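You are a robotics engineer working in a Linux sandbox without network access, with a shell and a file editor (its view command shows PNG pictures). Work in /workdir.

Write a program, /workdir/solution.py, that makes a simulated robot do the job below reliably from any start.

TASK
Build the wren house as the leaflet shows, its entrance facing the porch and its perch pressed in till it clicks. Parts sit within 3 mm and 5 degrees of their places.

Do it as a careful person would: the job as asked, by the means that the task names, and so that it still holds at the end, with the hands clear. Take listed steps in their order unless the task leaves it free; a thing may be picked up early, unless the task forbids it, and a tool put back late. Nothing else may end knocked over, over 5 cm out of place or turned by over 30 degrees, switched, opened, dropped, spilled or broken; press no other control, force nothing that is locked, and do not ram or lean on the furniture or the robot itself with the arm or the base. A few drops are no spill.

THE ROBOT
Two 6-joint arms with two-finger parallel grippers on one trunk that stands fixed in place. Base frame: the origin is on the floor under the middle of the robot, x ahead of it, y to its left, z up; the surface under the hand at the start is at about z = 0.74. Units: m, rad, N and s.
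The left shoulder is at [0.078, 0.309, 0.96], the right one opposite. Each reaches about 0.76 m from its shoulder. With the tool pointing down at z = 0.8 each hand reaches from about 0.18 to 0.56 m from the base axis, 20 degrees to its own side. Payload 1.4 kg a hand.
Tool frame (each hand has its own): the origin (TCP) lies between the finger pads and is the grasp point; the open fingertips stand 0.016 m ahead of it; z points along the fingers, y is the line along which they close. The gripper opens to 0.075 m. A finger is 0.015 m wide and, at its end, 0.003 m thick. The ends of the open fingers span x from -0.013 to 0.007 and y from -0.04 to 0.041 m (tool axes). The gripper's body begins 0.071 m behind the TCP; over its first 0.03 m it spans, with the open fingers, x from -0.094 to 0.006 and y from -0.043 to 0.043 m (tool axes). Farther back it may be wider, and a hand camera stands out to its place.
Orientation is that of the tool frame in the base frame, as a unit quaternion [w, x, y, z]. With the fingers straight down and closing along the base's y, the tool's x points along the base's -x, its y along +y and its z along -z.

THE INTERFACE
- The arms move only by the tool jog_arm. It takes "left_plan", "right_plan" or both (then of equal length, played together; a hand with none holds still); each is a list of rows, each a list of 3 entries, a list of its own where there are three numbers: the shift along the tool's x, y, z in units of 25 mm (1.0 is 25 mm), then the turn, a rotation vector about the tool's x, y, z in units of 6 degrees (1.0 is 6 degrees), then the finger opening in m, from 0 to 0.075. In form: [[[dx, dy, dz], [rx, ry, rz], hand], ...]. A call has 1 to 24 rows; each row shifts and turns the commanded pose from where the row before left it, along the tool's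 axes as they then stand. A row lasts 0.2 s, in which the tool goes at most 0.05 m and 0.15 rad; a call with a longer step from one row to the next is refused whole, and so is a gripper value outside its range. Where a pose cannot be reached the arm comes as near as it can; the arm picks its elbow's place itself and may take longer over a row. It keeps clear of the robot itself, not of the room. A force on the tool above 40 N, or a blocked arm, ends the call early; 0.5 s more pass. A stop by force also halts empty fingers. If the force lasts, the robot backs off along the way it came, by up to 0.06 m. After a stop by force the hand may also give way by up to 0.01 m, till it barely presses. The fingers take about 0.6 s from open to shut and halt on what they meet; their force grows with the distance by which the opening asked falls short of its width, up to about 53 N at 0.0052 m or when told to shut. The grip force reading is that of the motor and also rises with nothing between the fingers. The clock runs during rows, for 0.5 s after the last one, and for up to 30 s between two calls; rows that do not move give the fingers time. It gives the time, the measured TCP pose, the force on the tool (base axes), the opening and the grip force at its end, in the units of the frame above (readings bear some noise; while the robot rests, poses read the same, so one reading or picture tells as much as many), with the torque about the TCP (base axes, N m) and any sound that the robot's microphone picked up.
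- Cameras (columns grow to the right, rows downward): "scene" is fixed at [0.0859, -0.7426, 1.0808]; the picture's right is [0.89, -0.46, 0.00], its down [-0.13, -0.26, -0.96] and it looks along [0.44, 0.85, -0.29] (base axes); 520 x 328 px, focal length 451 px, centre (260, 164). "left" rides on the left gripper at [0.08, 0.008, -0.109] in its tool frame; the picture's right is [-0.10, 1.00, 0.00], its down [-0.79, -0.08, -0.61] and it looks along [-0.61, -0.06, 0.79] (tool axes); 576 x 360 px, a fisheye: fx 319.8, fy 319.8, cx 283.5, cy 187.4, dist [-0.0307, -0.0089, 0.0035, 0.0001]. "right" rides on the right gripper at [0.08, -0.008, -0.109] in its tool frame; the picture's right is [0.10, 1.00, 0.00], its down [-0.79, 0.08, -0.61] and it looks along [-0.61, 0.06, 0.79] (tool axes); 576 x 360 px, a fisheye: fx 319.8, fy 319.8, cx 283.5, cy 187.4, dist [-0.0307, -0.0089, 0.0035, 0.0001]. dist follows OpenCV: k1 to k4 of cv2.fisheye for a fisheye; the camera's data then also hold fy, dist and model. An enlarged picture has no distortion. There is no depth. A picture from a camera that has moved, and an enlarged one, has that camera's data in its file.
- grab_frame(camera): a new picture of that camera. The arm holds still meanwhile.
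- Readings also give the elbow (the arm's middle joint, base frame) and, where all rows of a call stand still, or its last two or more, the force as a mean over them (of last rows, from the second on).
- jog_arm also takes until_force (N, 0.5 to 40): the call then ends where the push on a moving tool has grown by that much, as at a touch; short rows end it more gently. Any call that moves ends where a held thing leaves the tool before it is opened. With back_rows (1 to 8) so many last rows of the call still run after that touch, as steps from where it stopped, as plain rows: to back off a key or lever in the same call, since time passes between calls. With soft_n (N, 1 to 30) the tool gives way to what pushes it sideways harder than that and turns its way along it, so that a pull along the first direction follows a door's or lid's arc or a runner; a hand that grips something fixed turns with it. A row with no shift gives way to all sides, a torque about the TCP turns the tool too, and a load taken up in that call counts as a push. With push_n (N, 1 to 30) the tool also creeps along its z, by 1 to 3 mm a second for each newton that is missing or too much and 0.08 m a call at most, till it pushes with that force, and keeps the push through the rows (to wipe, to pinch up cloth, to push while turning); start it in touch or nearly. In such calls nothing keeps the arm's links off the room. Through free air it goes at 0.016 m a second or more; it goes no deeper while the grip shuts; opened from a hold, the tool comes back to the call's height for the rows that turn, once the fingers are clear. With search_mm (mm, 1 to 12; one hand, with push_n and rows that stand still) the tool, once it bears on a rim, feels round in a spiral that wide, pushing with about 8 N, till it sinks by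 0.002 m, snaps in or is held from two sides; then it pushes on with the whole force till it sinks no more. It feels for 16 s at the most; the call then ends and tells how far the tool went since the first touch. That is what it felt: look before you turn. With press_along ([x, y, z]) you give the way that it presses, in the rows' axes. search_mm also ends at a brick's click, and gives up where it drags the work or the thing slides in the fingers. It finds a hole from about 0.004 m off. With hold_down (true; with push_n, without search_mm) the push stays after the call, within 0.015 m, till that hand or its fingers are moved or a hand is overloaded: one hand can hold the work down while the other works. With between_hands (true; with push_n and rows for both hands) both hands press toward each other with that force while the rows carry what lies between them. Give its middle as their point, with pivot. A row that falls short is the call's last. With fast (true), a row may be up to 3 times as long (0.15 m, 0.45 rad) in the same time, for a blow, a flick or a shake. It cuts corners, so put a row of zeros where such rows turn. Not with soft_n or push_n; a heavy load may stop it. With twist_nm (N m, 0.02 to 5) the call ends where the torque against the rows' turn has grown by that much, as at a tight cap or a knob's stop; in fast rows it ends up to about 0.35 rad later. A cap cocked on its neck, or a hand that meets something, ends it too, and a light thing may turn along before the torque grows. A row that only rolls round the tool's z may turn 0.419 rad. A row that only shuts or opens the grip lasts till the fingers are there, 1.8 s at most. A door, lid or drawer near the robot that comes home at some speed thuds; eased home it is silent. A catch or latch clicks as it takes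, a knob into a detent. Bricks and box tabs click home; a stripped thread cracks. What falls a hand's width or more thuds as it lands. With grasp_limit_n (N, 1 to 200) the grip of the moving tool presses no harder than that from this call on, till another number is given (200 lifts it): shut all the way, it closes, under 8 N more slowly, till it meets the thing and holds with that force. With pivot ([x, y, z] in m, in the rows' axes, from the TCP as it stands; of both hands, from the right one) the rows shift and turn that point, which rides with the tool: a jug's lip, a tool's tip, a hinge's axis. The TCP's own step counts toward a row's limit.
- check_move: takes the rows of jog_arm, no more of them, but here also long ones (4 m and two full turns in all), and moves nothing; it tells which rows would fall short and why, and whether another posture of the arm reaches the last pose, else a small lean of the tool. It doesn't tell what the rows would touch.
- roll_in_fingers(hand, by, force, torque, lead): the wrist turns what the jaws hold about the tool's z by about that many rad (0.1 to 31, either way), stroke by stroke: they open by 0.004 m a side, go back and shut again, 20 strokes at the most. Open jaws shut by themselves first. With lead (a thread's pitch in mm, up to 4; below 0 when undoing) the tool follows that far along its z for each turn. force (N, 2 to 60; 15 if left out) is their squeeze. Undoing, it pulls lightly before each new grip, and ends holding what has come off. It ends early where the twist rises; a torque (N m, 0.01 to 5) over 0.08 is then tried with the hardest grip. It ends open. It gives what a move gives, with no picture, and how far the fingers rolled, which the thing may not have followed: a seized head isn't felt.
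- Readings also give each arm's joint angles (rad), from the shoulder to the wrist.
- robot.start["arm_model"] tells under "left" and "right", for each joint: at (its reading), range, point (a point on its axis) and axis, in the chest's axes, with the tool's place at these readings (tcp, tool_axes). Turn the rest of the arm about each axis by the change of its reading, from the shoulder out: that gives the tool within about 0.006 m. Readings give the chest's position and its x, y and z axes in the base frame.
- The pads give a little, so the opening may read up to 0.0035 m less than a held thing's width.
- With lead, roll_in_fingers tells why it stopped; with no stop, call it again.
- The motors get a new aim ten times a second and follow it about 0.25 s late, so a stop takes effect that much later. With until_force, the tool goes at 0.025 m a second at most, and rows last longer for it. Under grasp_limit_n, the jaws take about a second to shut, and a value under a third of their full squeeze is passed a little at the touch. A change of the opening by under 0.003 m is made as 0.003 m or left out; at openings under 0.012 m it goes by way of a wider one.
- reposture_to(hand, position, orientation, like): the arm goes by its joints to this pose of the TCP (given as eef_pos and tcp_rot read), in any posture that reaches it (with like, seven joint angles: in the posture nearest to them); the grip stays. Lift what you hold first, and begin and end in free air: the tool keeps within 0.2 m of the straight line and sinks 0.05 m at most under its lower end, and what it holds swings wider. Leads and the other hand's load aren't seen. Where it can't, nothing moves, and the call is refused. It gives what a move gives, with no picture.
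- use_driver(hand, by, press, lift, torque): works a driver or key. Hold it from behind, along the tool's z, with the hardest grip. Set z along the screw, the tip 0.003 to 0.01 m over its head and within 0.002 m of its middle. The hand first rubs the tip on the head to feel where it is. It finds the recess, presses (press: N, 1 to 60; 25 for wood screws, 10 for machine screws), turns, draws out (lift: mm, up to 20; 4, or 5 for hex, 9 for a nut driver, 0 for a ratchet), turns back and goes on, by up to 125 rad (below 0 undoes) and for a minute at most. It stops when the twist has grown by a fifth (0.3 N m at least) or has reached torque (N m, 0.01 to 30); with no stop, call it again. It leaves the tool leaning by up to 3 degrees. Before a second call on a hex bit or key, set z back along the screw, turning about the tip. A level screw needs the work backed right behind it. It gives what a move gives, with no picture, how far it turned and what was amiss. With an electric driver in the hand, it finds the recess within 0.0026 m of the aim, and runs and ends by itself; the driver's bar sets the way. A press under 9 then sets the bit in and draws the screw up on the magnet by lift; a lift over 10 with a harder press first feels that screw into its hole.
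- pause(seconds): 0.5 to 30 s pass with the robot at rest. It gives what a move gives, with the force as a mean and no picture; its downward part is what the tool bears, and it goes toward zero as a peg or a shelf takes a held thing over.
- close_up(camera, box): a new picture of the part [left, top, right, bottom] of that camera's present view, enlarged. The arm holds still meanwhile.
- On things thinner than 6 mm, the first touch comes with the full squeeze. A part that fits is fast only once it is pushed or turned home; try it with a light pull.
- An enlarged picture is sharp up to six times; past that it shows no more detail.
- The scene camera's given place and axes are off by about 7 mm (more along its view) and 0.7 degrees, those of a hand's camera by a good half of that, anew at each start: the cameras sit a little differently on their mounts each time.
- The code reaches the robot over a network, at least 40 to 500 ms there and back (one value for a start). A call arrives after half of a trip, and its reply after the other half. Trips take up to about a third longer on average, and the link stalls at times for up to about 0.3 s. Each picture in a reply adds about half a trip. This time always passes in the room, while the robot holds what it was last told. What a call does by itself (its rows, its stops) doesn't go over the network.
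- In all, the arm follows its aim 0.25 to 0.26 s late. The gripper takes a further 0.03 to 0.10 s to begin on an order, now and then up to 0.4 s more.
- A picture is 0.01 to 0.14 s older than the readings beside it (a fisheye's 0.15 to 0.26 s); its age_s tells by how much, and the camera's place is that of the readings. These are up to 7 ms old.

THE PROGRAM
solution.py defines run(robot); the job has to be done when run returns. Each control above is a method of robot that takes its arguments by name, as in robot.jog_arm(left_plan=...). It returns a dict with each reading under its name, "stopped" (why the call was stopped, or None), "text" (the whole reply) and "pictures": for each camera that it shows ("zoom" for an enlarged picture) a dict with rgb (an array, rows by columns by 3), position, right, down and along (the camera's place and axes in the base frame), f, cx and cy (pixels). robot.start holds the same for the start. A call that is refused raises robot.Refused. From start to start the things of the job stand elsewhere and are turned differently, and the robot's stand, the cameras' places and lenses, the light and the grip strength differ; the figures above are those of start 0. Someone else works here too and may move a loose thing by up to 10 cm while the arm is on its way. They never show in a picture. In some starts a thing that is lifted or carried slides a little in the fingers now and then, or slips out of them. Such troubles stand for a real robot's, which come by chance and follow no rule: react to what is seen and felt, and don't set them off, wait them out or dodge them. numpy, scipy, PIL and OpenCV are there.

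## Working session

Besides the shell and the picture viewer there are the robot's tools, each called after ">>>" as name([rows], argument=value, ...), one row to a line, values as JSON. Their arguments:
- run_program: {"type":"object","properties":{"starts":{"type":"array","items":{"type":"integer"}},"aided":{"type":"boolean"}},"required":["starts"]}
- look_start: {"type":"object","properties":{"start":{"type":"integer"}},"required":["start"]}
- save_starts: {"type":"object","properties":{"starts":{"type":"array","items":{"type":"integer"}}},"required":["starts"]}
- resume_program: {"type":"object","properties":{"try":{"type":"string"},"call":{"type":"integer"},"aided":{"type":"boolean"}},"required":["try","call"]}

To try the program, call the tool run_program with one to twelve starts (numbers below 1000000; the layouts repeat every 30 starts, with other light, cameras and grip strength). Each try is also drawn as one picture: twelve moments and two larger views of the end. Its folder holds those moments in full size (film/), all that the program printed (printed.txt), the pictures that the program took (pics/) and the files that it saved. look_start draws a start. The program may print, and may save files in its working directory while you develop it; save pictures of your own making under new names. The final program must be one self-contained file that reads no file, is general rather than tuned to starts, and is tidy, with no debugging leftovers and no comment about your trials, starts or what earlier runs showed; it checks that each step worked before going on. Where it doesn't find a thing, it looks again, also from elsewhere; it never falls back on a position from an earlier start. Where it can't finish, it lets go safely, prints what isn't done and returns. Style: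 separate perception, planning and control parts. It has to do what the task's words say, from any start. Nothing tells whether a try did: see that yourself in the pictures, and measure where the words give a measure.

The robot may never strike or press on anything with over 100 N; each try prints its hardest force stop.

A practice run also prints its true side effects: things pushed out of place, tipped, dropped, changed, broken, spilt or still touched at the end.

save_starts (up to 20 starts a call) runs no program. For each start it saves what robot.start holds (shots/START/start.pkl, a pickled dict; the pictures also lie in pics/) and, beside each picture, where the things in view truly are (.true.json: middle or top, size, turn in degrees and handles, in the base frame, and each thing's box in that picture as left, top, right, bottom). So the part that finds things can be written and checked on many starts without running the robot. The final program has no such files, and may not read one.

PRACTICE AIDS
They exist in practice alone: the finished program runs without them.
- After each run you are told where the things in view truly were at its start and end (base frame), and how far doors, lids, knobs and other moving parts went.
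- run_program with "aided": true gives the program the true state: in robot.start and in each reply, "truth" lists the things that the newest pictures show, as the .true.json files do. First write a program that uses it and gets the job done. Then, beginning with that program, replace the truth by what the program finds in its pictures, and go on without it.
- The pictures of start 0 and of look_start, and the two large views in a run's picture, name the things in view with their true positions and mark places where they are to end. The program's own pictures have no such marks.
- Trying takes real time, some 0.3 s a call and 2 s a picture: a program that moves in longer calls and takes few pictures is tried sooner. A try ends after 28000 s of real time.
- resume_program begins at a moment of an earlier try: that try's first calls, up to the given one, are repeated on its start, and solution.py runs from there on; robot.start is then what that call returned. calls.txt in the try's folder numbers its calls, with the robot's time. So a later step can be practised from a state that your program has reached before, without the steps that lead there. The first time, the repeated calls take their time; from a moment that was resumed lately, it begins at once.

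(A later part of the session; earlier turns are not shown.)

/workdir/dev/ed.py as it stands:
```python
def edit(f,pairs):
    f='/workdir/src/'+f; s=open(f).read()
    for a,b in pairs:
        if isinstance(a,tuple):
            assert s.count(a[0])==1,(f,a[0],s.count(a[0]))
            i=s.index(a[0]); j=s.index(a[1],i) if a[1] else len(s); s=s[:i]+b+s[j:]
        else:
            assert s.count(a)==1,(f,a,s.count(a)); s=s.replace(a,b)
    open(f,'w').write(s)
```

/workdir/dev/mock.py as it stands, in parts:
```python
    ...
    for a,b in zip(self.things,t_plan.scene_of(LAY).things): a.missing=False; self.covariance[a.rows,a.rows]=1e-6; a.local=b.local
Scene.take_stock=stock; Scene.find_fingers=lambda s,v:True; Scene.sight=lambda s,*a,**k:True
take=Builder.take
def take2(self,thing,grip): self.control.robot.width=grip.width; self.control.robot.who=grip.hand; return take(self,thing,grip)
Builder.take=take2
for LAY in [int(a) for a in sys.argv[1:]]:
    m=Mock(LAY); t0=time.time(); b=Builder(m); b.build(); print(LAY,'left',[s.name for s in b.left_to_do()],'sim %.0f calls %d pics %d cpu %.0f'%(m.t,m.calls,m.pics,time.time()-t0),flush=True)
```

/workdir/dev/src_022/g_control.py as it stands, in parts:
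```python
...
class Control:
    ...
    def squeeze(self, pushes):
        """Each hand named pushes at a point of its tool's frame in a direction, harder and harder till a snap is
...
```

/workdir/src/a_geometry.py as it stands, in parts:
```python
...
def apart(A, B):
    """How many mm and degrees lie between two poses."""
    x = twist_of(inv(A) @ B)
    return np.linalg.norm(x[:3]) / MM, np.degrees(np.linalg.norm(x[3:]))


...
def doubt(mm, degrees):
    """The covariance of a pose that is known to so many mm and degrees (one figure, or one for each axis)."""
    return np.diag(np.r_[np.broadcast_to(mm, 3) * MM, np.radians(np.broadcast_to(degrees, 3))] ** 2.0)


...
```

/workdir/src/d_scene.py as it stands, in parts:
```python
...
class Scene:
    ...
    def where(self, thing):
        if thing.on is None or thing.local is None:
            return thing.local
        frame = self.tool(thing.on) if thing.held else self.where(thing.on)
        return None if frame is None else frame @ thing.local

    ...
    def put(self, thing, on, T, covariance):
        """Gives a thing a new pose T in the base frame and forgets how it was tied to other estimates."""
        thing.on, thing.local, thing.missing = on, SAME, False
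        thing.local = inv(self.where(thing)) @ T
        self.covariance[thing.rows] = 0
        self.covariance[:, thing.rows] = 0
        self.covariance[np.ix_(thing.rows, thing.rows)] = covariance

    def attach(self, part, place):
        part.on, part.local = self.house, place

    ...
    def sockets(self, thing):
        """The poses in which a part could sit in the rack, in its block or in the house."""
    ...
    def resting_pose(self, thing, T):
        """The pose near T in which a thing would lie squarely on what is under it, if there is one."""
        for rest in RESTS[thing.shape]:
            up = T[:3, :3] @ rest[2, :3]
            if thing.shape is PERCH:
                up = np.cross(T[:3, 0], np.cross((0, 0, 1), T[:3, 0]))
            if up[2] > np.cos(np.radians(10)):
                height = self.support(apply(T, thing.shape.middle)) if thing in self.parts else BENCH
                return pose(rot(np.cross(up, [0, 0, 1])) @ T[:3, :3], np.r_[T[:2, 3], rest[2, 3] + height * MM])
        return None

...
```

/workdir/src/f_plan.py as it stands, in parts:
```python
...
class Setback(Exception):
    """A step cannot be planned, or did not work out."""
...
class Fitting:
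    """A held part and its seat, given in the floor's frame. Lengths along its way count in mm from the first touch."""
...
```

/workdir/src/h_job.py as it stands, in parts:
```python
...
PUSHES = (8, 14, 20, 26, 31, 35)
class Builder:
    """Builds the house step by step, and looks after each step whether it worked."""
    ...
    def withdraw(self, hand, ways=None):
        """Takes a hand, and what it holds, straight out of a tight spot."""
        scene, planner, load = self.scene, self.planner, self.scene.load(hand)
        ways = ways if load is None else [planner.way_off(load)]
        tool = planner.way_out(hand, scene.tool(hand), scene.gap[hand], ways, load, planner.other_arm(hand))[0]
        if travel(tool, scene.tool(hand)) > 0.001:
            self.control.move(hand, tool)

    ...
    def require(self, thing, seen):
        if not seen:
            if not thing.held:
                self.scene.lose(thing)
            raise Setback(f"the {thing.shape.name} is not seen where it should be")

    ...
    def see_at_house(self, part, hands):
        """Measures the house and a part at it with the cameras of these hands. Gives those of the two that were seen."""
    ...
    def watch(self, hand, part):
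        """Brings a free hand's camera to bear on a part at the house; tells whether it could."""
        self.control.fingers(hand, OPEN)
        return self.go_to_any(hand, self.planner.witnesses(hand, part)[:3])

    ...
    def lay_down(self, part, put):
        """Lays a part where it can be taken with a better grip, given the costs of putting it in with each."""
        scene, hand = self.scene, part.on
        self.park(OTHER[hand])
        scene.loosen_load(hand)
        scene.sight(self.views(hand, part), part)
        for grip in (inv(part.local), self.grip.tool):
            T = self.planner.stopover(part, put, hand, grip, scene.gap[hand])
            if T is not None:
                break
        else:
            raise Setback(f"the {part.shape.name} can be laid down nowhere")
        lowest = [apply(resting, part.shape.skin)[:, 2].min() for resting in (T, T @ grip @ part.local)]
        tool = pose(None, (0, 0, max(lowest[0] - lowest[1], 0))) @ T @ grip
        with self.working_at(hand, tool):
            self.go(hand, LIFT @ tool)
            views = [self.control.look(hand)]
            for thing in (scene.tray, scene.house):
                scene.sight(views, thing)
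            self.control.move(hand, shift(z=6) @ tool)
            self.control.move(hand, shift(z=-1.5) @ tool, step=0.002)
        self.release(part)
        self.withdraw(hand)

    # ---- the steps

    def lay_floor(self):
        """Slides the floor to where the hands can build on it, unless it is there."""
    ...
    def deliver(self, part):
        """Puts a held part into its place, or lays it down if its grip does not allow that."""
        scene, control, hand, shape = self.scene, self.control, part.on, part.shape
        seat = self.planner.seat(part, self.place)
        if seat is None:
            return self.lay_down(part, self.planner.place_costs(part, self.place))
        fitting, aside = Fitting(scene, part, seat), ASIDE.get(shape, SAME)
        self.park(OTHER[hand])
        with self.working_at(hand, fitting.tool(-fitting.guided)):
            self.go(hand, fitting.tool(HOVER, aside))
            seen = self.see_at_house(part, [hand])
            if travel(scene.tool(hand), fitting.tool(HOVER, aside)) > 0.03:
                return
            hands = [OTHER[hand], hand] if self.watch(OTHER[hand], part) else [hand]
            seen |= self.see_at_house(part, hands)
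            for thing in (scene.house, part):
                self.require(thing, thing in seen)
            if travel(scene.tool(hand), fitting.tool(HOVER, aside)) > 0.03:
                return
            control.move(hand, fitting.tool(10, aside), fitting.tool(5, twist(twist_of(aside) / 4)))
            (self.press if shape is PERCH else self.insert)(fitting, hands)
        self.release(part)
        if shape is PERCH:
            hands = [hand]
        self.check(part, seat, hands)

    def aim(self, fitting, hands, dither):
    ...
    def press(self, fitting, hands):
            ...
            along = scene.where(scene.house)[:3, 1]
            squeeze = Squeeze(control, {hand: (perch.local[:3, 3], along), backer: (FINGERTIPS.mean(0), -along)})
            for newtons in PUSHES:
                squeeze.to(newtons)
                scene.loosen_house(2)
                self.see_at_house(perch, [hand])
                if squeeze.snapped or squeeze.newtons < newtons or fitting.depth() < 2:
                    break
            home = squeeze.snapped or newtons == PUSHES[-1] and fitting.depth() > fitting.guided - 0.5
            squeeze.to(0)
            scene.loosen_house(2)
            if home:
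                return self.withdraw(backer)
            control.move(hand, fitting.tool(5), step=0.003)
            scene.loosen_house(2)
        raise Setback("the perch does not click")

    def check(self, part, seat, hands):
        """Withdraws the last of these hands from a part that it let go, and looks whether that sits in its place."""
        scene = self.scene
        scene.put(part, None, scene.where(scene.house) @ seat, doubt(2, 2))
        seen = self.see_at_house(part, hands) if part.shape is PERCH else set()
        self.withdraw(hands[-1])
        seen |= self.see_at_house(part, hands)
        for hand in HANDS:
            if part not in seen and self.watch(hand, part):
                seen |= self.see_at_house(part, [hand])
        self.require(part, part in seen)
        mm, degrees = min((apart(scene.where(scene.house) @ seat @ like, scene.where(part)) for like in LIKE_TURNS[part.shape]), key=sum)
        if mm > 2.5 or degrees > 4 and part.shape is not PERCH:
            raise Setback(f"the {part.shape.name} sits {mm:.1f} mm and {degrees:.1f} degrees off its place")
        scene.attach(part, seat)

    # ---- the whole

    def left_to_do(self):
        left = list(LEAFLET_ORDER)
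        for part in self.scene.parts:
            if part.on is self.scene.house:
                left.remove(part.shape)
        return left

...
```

```bash
cd /workdir/dev; python - <<'E'
from ed import edit
edit('h_job.py',[
('''        if shape is PERCH:
            hands = [hand]
        self.check(part, seat, hands)
''','''        self.withdraw(hand)
        if shape is not PERCH:
            self.check(part, seat, hands)
        scene.attach(part, seat)
'''),
(('    def check(self','    # ---- the whole'),'''    def check(self, part, seat, hands):
        """Looks whether a part that was let go sits in its place."""
        scene = self.scene
        scene.put(part, None, scene.where(scene.house) @ seat, doubt(2, 2))
        seen = self.see_at_house(part, hands)
        for hand in HANDS:
            if part not in seen and self.watch(hand, part):
                seen = self.see_at_house(part, [hand])
        self.require(part, part in seen)
        mm, degrees = min((apart(scene.where(scene.house) @ seat @ like, scene.where(part)) for like in LIKE_TURNS[part.shape]), key=sum)
        if mm > 2.7 or degrees > 4:
            raise Setback(f"the {part.shape.name} sits {mm:.1f} mm and {degrees:.1f} degrees off its place")

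'''),
('home = squeeze.snapped or newtons == PUSHES[-1] and fitting.depth() > fitting.guided - 0.5','home = fitting.depth() > fitting.guided - 3 if squeeze.snapped else fitting.depth() > fitting.guided - 0.5 and newtons == PUSHES[-1]'),
])
s=open('/workdir/src/h_job.py').read()
s=s.replace('home = fitting.depth() > fitting.guided - 3 if squeeze.snapped else fitting.depth() > fitting.guided - 0.5 and newtons == PUSHES[-1]','home = squeeze.snapped or (newtons == PUSHES[-1] and fitting.depth() > fitting.guided - 0.5)')
open('/workdir/src/h_job.py','w').write(s)
edit('d_scene.py',[('''        """The pose near T in which a thing would lie squarely on what is under it, if there is one."""
''','''        """The pose near T in which a thing would sit in a socket or lie squarely on what is under it, if there is one."""
        for socket in self.sockets(thing):
            if max(apart(socket, T)) < 5:
                return socket
''')])
s=open('mock.py').read()
s=s.replace("Scene.sight=lambda s,*a,**k:True","""Scene.sight=lambda s,*a,**k:True
depth=Fitting.depth
Fitting.depth=lambda s: 5 if s.part.shape is PERCH else depth(s)
def attempt(self,action,*a):
    try: action(*a)
    except Setback as e: self.setback=e; print('  !!',e); return False
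    return True
Builder.attempt=attempt""")
open('mock.py','w').write(s)
E
export OMP_NUM_THREADS=1 OPENBLAS_NUM_THREADS=1; (timeout 560 python mock.py $(seq 0 14) > /tmp/m1.txt 2>&1 &  timeout 560 python mock.py $(seq 15 29) > /tmp/m2.txt 2>&1; wait); cat /tmp/m1.txt /tmp/m2.txt | uniq -c | cut -c1-160 | tail -60
```

```text
      1 0 left [] sim 462 calls 244 pics 99 cpu 23
      1 1 left [] sim 422 calls 219 pics 95 cpu 14
      1 2 left [] sim 402 calls 217 pics 92 cpu 24
      1 3 left [] sim 478 calls 266 pics 96 cpu 13
      1 4 left [] sim 486 calls 261 pics 103 cpu 12
      1 5 left [] sim 437 calls 232 pics 95 cpu 18
      1 6 left [] sim 443 calls 244 pics 99 cpu 10
      1 7 left [] sim 522 calls 284 pics 107 cpu 29
      1 8 left [] sim 425 calls 225 pics 95 cpu 12
      1 Not in place: perch. Last setback: None.
      1 9 left ['perch'] sim 622 calls 385 pics 122 cpu 24
      1 10 left [] sim 449 calls 239 pics 96 cpu 13
      1 11 left [] sim 474 calls 257 pics 95 cpu 13
      1 12 left [] sim 424 calls 227 pics 95 cpu 12
      1 13 left [] sim 427 calls 224 pics 95 cpu 18
      1 14 left [] sim 458 calls 242 pics 95 cpu 19
      1 15 left [] sim 465 calls 250 pics 99 cpu 16
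      1 16 left [] sim 477 calls 255 pics 100 cpu 17
      1 17 left [] sim 450 calls 235 pics 95 cpu 21
      1 18 left [] sim 436 calls 234 pics 99 cpu 14
      1 19 left [] sim 440 calls 233 pics 92 cpu 25
      1 20 left [] sim 423 calls 228 pics 93 cpu 12
      1 21 left [] sim 437 calls 231 pics 95 cpu 19
      1 22 left [] sim 433 calls 229 pics 92 cpu 11
      1 23 left [] sim 474 calls 250 pics 95 cpu 16
      1 24 left [] sim 491 calls 271 pics 107 cpu 14
      1 25 left [] sim 454 calls 238 pics 96 cpu 19
      1 26 left [] sim 446 calls 237 pics 96 cpu 22
      2   !! no grip on the perch leads to its place
      1 27 left [] sim 553 calls 309 pics 118 cpu 27
      1 28 left [] sim 483 calls 257 pics 103 cpu 17
      1 29 left [] sim 425 calls 231 pics 95 cpu 15
```

```bash
cd /workdir/src; wc -l *.py; cat h_job.py
```

```text
   112 a_geometry.py
   258 b_parts.py
     6 build.py
   332 c_vision.py
   414 d_scene.py
   206 e_reach.py
   468 f_plan.py
   186 g_control.py
   413 h_job.py
  2395 total
from g_control import *

# ======================================================================================================================
# The job
# ======================================================================================================================


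def overview(x, y, z, heading):
    return shift(x, y, z) @ turn("z", heading) @ DOWN


OVERVIEWS = {"right": [overview(330, -40, 955, 42), overview(415, -220, 960, 10), overview(235, -240, 980, 0)],
             "left": [overview(345, 130, 980, -28), overview(395, 340, 980, 0), overview(250, 340, 995, 0)]}
FINGERTIPS = np.array([(0, -15, 16), (0, 15, 16)]) * MM
PUSHES = (8, 14, 20, 26, 31, 35)


class Builder:
    """Builds the house step by step, and looks after each step whether it worked."""

    STEPS_PER_PART = 24

    def __init__(self, robot):
        self.control = Control(robot)
        self.scene = self.control.scene
        self.planner = Planner(self.scene)
        self.surveys, self.sited, self.place, self.grip, self.setback = 0, False, None, None, None

    # ---- moving

    def go(self, hand, tool):
        for _ in range(2):
            self.control.follow(hand, self.planner.route(hand, tool))
            if travel(self.scene.tool(hand), tool) < 0.03:
                return
        raise Setback(f"the {hand} arm falls short of its goal")

    def go_to_any(self, hand, tools):
        """Takes a hand to the first of these poses that it gets to; tells whether there was one."""
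        for tool in tools:
            try:
                route = self.planner.route(hand, tool)
            except Setback:
                continue
            self.control.follow(hand, route)
            return True
        return False

    def park(self, hand):
        if travel(self.scene.tool(hand), PARKING[hand]) > 0.08:
            self.go(hand, PARKING[hand])

    def withdraw(self, hand, ways=None):
        """Takes a hand, and what it holds, straight out of a tight spot."""
        scene, planner, load = self.scene, self.planner, self.scene.load(hand)
        ways = ways if load is None else [planner.way_off(load)]
        tool = planner.way_out(hand, scene.tool(hand), scene.gap[hand], ways, load, planner.other_arm(hand))[0]
        if travel(tool, scene.tool(hand)) > 0.001:
            self.control.move(hand, tool)

    @contextmanager
    def working_at(self, hand, tool):
        """A setback in this block makes the planner shun the tool pose."""
        try:
            yield
        except Setback:
            self.planner.shunned[hand].append(tool)
            raise

    # ---- looking

    def views(self, hand, *things):
        """A whole picture of a hand's camera, or an enlarged one where that holds all of the things."""
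        points = np.vstack([apply(self.scene.where(thing), thing.shape.skin) for thing in things])
        return [self.control.look(hand, self.control.box_round(hand, points))]

    def require(self, thing, seen):
        if not seen:
            if not thing.held:
                self.scene.lose(thing)
            raise Setback(f"the {thing.shape.name} is not seen where it should be")

    def see(self, hand, thing, twins=False):
        """Measures a thing that should be in view."""
        root = self.scene.root(thing)
        self.require(root, self.scene.sight(self.views(hand, root, thing), thing, twins))

    def see_at_house(self, part, hands):
        """Measures the house and a part at it with the cameras of these hands. Gives those of the two that were seen."""
        scene, seen = self.scene, set()
        if part.held:
            scene.loosen_load(part.on)
        for hand in hands:
            views = self.views(hand, scene.house, part)
            if scene.sight(views, scene.house):
                seen.add(scene.house)
            if part.shape is PERCH:
                views = self.views(hand, part)
                scene.loosen_house(0.5)
                scene.sight(views, scene.house)
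            if scene.sight(views, part):
                seen.add(part)
        return seen

    def watch(self, hand, part):
        """Brings a free hand's camera to bear on a part at the house; tells whether it could."""
        self.control.fingers(hand, OPEN)
        return self.go_to_any(hand, self.planner.witnesses(hand, part)[:3])

    def survey(self):
        """Looks over the bench with both hands, each time from somewhat other poses, and finds the things."""
        views, aside = [], shift(*np.minimum(self.surveys, 1) * self.planner.random.uniform(-25, 25, 3))
        self.surveys += 1
        for hand, tools in OVERVIEWS.items():
            self.park(OTHER[hand])
            self.control.fingers(hand, OPEN)
            measured = self.surveys > 1
            for tool in tools:
                if self.go_to_any(hand, [aside @ tool, tool]):
                    views.append(self.control.look(hand))
                    measured = measured or self.scene.find_fingers(self.control.look(hand, FINGER_BOX))
        self.scene.take_stock(views)

    def spot(self, hand, hunt):
        """Searches a new picture for a missing thing, and tells whether an enlarged one bears a find out."""
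        scene, thing, view = self.scene, hunt.thing, self.control.look(hand)
        for other in (scene.house, scene.rack, scene.tray):
            scene.sight([view], other)
        last = thing.local
        if scene.search([view], thing, RESTS[thing.shape], scene.sockets(thing)):
            if scene.sight(self.views(hand, thing), thing, True):
                return True
            thing.local, thing.missing = last, True
        hunt.searched(view)
        return False

    def find(self, thing):
        """Searches for a thing, again and again where it is likeliest to be."""
        scene, hunt = self.scene, Hunt(self.scene, thing)
        free = [hand for hand in HANDS if scene.load(hand) is None]
        for count in range(14):
            spot = hunt.next_spot()
            hands = sorted(free, key=lambda hand: np.linalg.norm(scene.tool(hand)[:3, 3] - spot))
            if count == 0 and self.spot(hands[0], hunt):
                return
            for hand in hands:
                self.park(OTHER[hand])
                tools = self.planner.viewpoints(hand, spot)[:4]
                if self.go_to_any(hand, np.roll(tools, -count, axis=0)):
                    self.control.fingers(hand, OPEN)
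                    if self.spot(hand, hunt):
                        return
                    break
        raise Setback(f"the {thing.shape.name} is not to be found")

    # ---- taking and letting go

    def take(self, thing, grip):
        """Shuts the fingers on a thing."""
        scene, control, hand = self.scene, self.control, grip.hand

        def miss():
            return np.abs(apply(scene.tool(hand), FINGERTIPS) - apply(scene.where(thing) @ grip.tool, FINGERTIPS)).max()

        self.park(OTHER[hand])
        planned = scene.where(thing) @ grip.tool
        hover = self.planner.way_out(hand, planned, grip.opening)[0]
        with self.working_at(hand, planned):
            control.fingers(hand, min(scene.gap[hand], grip.opening))
            self.go(hand, hover)
            control.fingers(hand, grip.opening)
            self.see(hand, thing, twins=True)
            tool = scene.where(thing) @ grip.tool
            if travel(planned, tool) > 0.025 or np.linalg.norm((tool - planned)[:3, 3]) > 0.012:
                return
            hover = tool @ inv(planned) @ hover
            control.move(hand, hover, pose(tool[:3, :3], tool[:3, 3] + 0.005 * unit((hover - tool)[:3, 3])), step=0.01)
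            self.see(hand, thing)
            if travel(scene.where(thing) @ grip.tool, tool) > 0.015:
                raise Setback(f"the {thing.shape.name} has been moved")
            control.settle(hand, scene.where(thing) @ grip.tool, miss, 0.001)
            control.fingers(hand, SHUT)
            if not -0.0035 < scene.gap[hand] - grip.width < 0.002:
                control.fingers(hand, grip.opening)
                control.move(hand, hover)
                raise Setback(f"the fingers missed the {thing.shape.name}")
        scene.grasp(thing, hand, grip.tool)
        self.grip = grip

    def release(self, thing, opening=None):
        scene, hand = self.scene, thing.on
        scene.put(thing, None, scene.where(thing), doubt(2, 2))
        self.control.fingers(hand, opening or let_go(scene.gap[hand]))

    def lay_down(self, part, put):
        """Lays a part where it can be taken with a better grip, given the costs of putting it in with each."""
        scene, hand = self.scene, part.on
        self.park(OTHER[hand])
        scene.loosen_load(hand)
        scene.sight(self.views(hand, part), part)
        for grip in (inv(part.local), self.grip.tool):
            T = self.planner.stopover(part, put, hand, grip, scene.gap[hand])
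            if T is not None:
                break
        else:
            raise Setback(f"the {part.shape.name} can be laid down nowhere")
        lowest = [apply(resting, part.shape.skin)[:, 2].min() for resting in (T, T @ grip @ part.local)]
        tool = pose(None, (0, 0, max(lowest[0] - lowest[1], 0))) @ T @ grip
        with self.working_at(hand, tool):
            self.go(hand, LIFT @ tool)
            views = [self.control.look(hand)]
            for thing in (scene.tray, scene.house):
                scene.sight(views, thing)
            self.control.move(hand, shift(z=6) @ tool)
            self.control.move(hand, shift(z=-1.5) @ tool, step=0.002)
        self.release(part)
        self.withdraw(hand)

    # ---- the steps

    def lay_floor(self):
        """Slides the floor to where the hands can build on it, unless it is there."""
        scene, house = self.scene, self.scene.house
        for site in self.planner.sites()[:12]:
            if site is None:
                break
            try:
                grip, path = self.planner.slide(site)
            except Setback:
                continue
            self.take(house, grip)
            if house.held:
                self.control.move(grip.hand, *(shift(z=0.5) @ path @ inv(house.local))[::-3][::-1], step=0.02)
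                self.release(house, grip.opening)
                self.withdraw(grip.hand, [(0, 0, 1)])
                self.see(grip.hand, house)
                self.sited = max(apart(scene.where(house), site)) < 10 and self.planner.can_build()
            return
        self.sited = True

    def fetch(self, shape):
        errand = self.planner.errand(shape)
        if errand is None:
            self.sited = self.planner.can_build()
            for part in self.scene.parts:
                if part.shape is shape and part.on is None:
                    self.scene.lose(part)
            raise Setback(f"no grip on the {shape.name} leads to its place")
        part, self.place, grip = errand
        self.take(part, grip)
        self.withdraw(grip.hand)

    def deliver(self, part):
        """Puts a held part into its place, or lays it down if its grip does not allow that."""
        scene, control, hand, shape = self.scene, self.control, part.on, part.shape
        seat = self.planner.seat(part, self.place)
        if seat is None:
            return self.lay_down(part, self.planner.place_costs(part, self.place))
        fitting, aside = Fitting(scene, part, seat), ASIDE.get(shape, SAME)
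        self.park(OTHER[hand])
        with self.working_at(hand, fitting.tool(-fitting.guided)):
            self.go(hand, fitting.tool(HOVER, aside))
            seen = self.see_at_house(part, [hand])
            if travel(scene.tool(hand), fitting.tool(HOVER, aside)) > 0.03:
                return
            hands = [OTHER[hand], hand] if self.watch(OTHER[hand], part) else [hand]
            seen |= self.see_at_house(part, hands)
            for thing in (scene.house, part):
                self.require(thing, thing in seen)
            if travel(scene.tool(hand), fitting.tool(HOVER, aside)) > 0.03:
                return
            control.move(hand, fitting.tool(10, aside), fitting.tool(5, twist(twist_of(aside) / 4)))
            (self.press if shape is PERCH else self.insert)(fitting, hands)
        self.release(part)
        self.withdraw(hand)
        if shape is not PERCH:
            self.check(part, seat, hands)
        scene.attach(part, seat)

    def aim(self, fitting, hands, dither):
        """Brings a part's leading points just before their holes."""
        hand = fitting.part.on
        self.see_at_house(fitting.part, hands)
        if travel(self.scene.tool(hand), fitting.tool(5)) > 0.025:
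            raise Setback(f"the {fitting.part.shape.name} has slid in the fingers")
        self.control.settle(hand, fitting.tool(2, dither), lambda: fitting.miss(dither), 0.0007)

    def insert(self, fitting, hands):
        """Lowers a part from just before its place into it."""
        shape, hand = fitting.part.shape, fitting.part.on
        for dither in fitting.dithers():
            self.aim(fitting, hands, dither)
            self.control.move(hand, fitting.tool(-fitting.guided - 2, dither), step=0.003, until_force=10)
            self.scene.loosen_house(3 if shape is PANEL else 1)
            if fitting.depth() > fitting.guided - 2.5:
                return
            self.control.move(hand, fitting.tool(5))
        raise Setback(f"the {shape.name} does not go in")

    def press(self, fitting, hands):
        """Backs the house with the free hand, finds the hole with the perch's tip, and presses it in till it clicks."""
        scene, control, perch = self.scene, self.control, fitting.part
        hand, backer = perch.on, OTHER[perch.on]
        self.see_at_house(perch, hands)
        backing = self.planner.backing(hand, fitting.tool(-fitting.guided))
        control.fingers(backer, SHUT)
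        self.go(backer, scene.where(scene.house) @ shift(y=25) @ backing)
        for dither in fitting.dithers():
            scene.sight([control.look(backer)], scene.house)
            control.move(backer, scene.where(scene.house) @ shift(y=3) @ backing)
            control.move(backer, scene.where(scene.house) @ backing, step=0.002)
            scene.loosen_house(1)
            self.aim(fitting, [hand], dither)
            control.move(hand, fitting.tool(-1, dither), step=0.002)
            along = scene.where(scene.house)[:3, 1]
            squeeze = Squeeze(control, {hand: (perch.local[:3, 3], along), backer: (FINGERTIPS.mean(0), -along)})
            for newtons in PUSHES:
                squeeze.to(newtons)
                scene.loosen_house(2)
                self.see_at_house(perch, [hand])
                if squeeze.snapped or squeeze.newtons < newtons or fitting.depth() < 2:
                    break
            home = squeeze.snapped or (newtons == PUSHES[-1] and fitting.depth() > fitting.guided - 0.5)
            squeeze.to(0)
            scene.loosen_house(2)
            if home:
                return self.withdraw(backer)
            control.move(hand, fitting.tool(5), step=0.003)
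            scene.loosen_house(2)
        raise Setback("the perch does not click")

    def check(self, part, seat, hands):
        """Looks whether a part that was let go sits in its place."""
        scene = self.scene
        scene.put(part, None, scene.where(scene.house) @ seat, doubt(2, 2))
        seen = self.see_at_house(part, hands)
        for hand in HANDS:
            if part not in seen and self.watch(hand, part):
                seen = self.see_at_house(part, [hand])
        self.require(part, part in seen)
        mm, degrees = min((apart(scene.where(scene.house) @ seat @ like, scene.where(part)) for like in LIKE_TURNS[part.shape]), key=sum)
        if mm > 2.7 or degrees > 4:
            raise Setback(f"the {part.shape.name} sits {mm:.1f} mm and {degrees:.1f} degrees off its place")

    # ---- the whole

    def left_to_do(self):
        left = list(LEAFLET_ORDER)
        for part in self.scene.parts:
            if part.on is self.scene.house:
                left.remove(part.shape)
        return left

    def step(self):
        scene, shape = self.scene, self.left_to_do()[0]
        bases = [scene.house, scene.tray] + [scene.rack] * (shape in BOARDS)
        missing = [thing for thing in bases + [part for part in scene.parts if part.shape is shape] if thing.missing]
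        held = [part for part in scene.parts if part.held]
        if any(thing.local is None for thing in (scene.house, scene.rack, scene.tray)):
            self.survey()
        elif missing:
            self.find(missing[0])
        elif held:
            self.deliver(held[0])
        elif not self.sited:
            self.lay_floor()
        else:
            self.fetch(shape)

    def attempt(self, action, *arguments):
        """Does something; tells whether that went without a setback."""
        try:
            action(*arguments)
        except Setback as setback:
            self.setback = setback
            return False
        return True

    def free_hands(self):
        """Takes both hands out of tight spots."""
        if self.scene.house.held:
            self.release(self.scene.house, self.grip.opening)
        for hand in HANDS:
            self.attempt(self.withdraw, hand)

    def add_part(self):
        """Takes steps till one more part is in its place; tells whether that came about."""
        count = len(self.left_to_do())
        for _ in range(self.STEPS_PER_PART):
            if not self.attempt(self.step):
                self.free_hands()
            if len(self.left_to_do()) < count:
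                return True
        return False

    def finish(self):
        """Lays down what is still held and takes the hands away."""
        for part in self.scene.parts:
            if part.held:
                self.attempt(self.lay_down, part, np.zeros((len(HANDS), len(GRIPS[part.shape].costs))))
        self.free_hands()
        for hand in HANDS + HANDS:
            self.attempt(self.park, hand)

    def build(self):
        done = all(self.add_part() for _ in LEAFLET_ORDER)
        if not done:
            print(f"Not in place: {', '.join(shape.name for shape in self.left_to_do())}. Last setback: {self.setback}.")
        self.finish()


def run(robot):
    Builder(robot).build()
```

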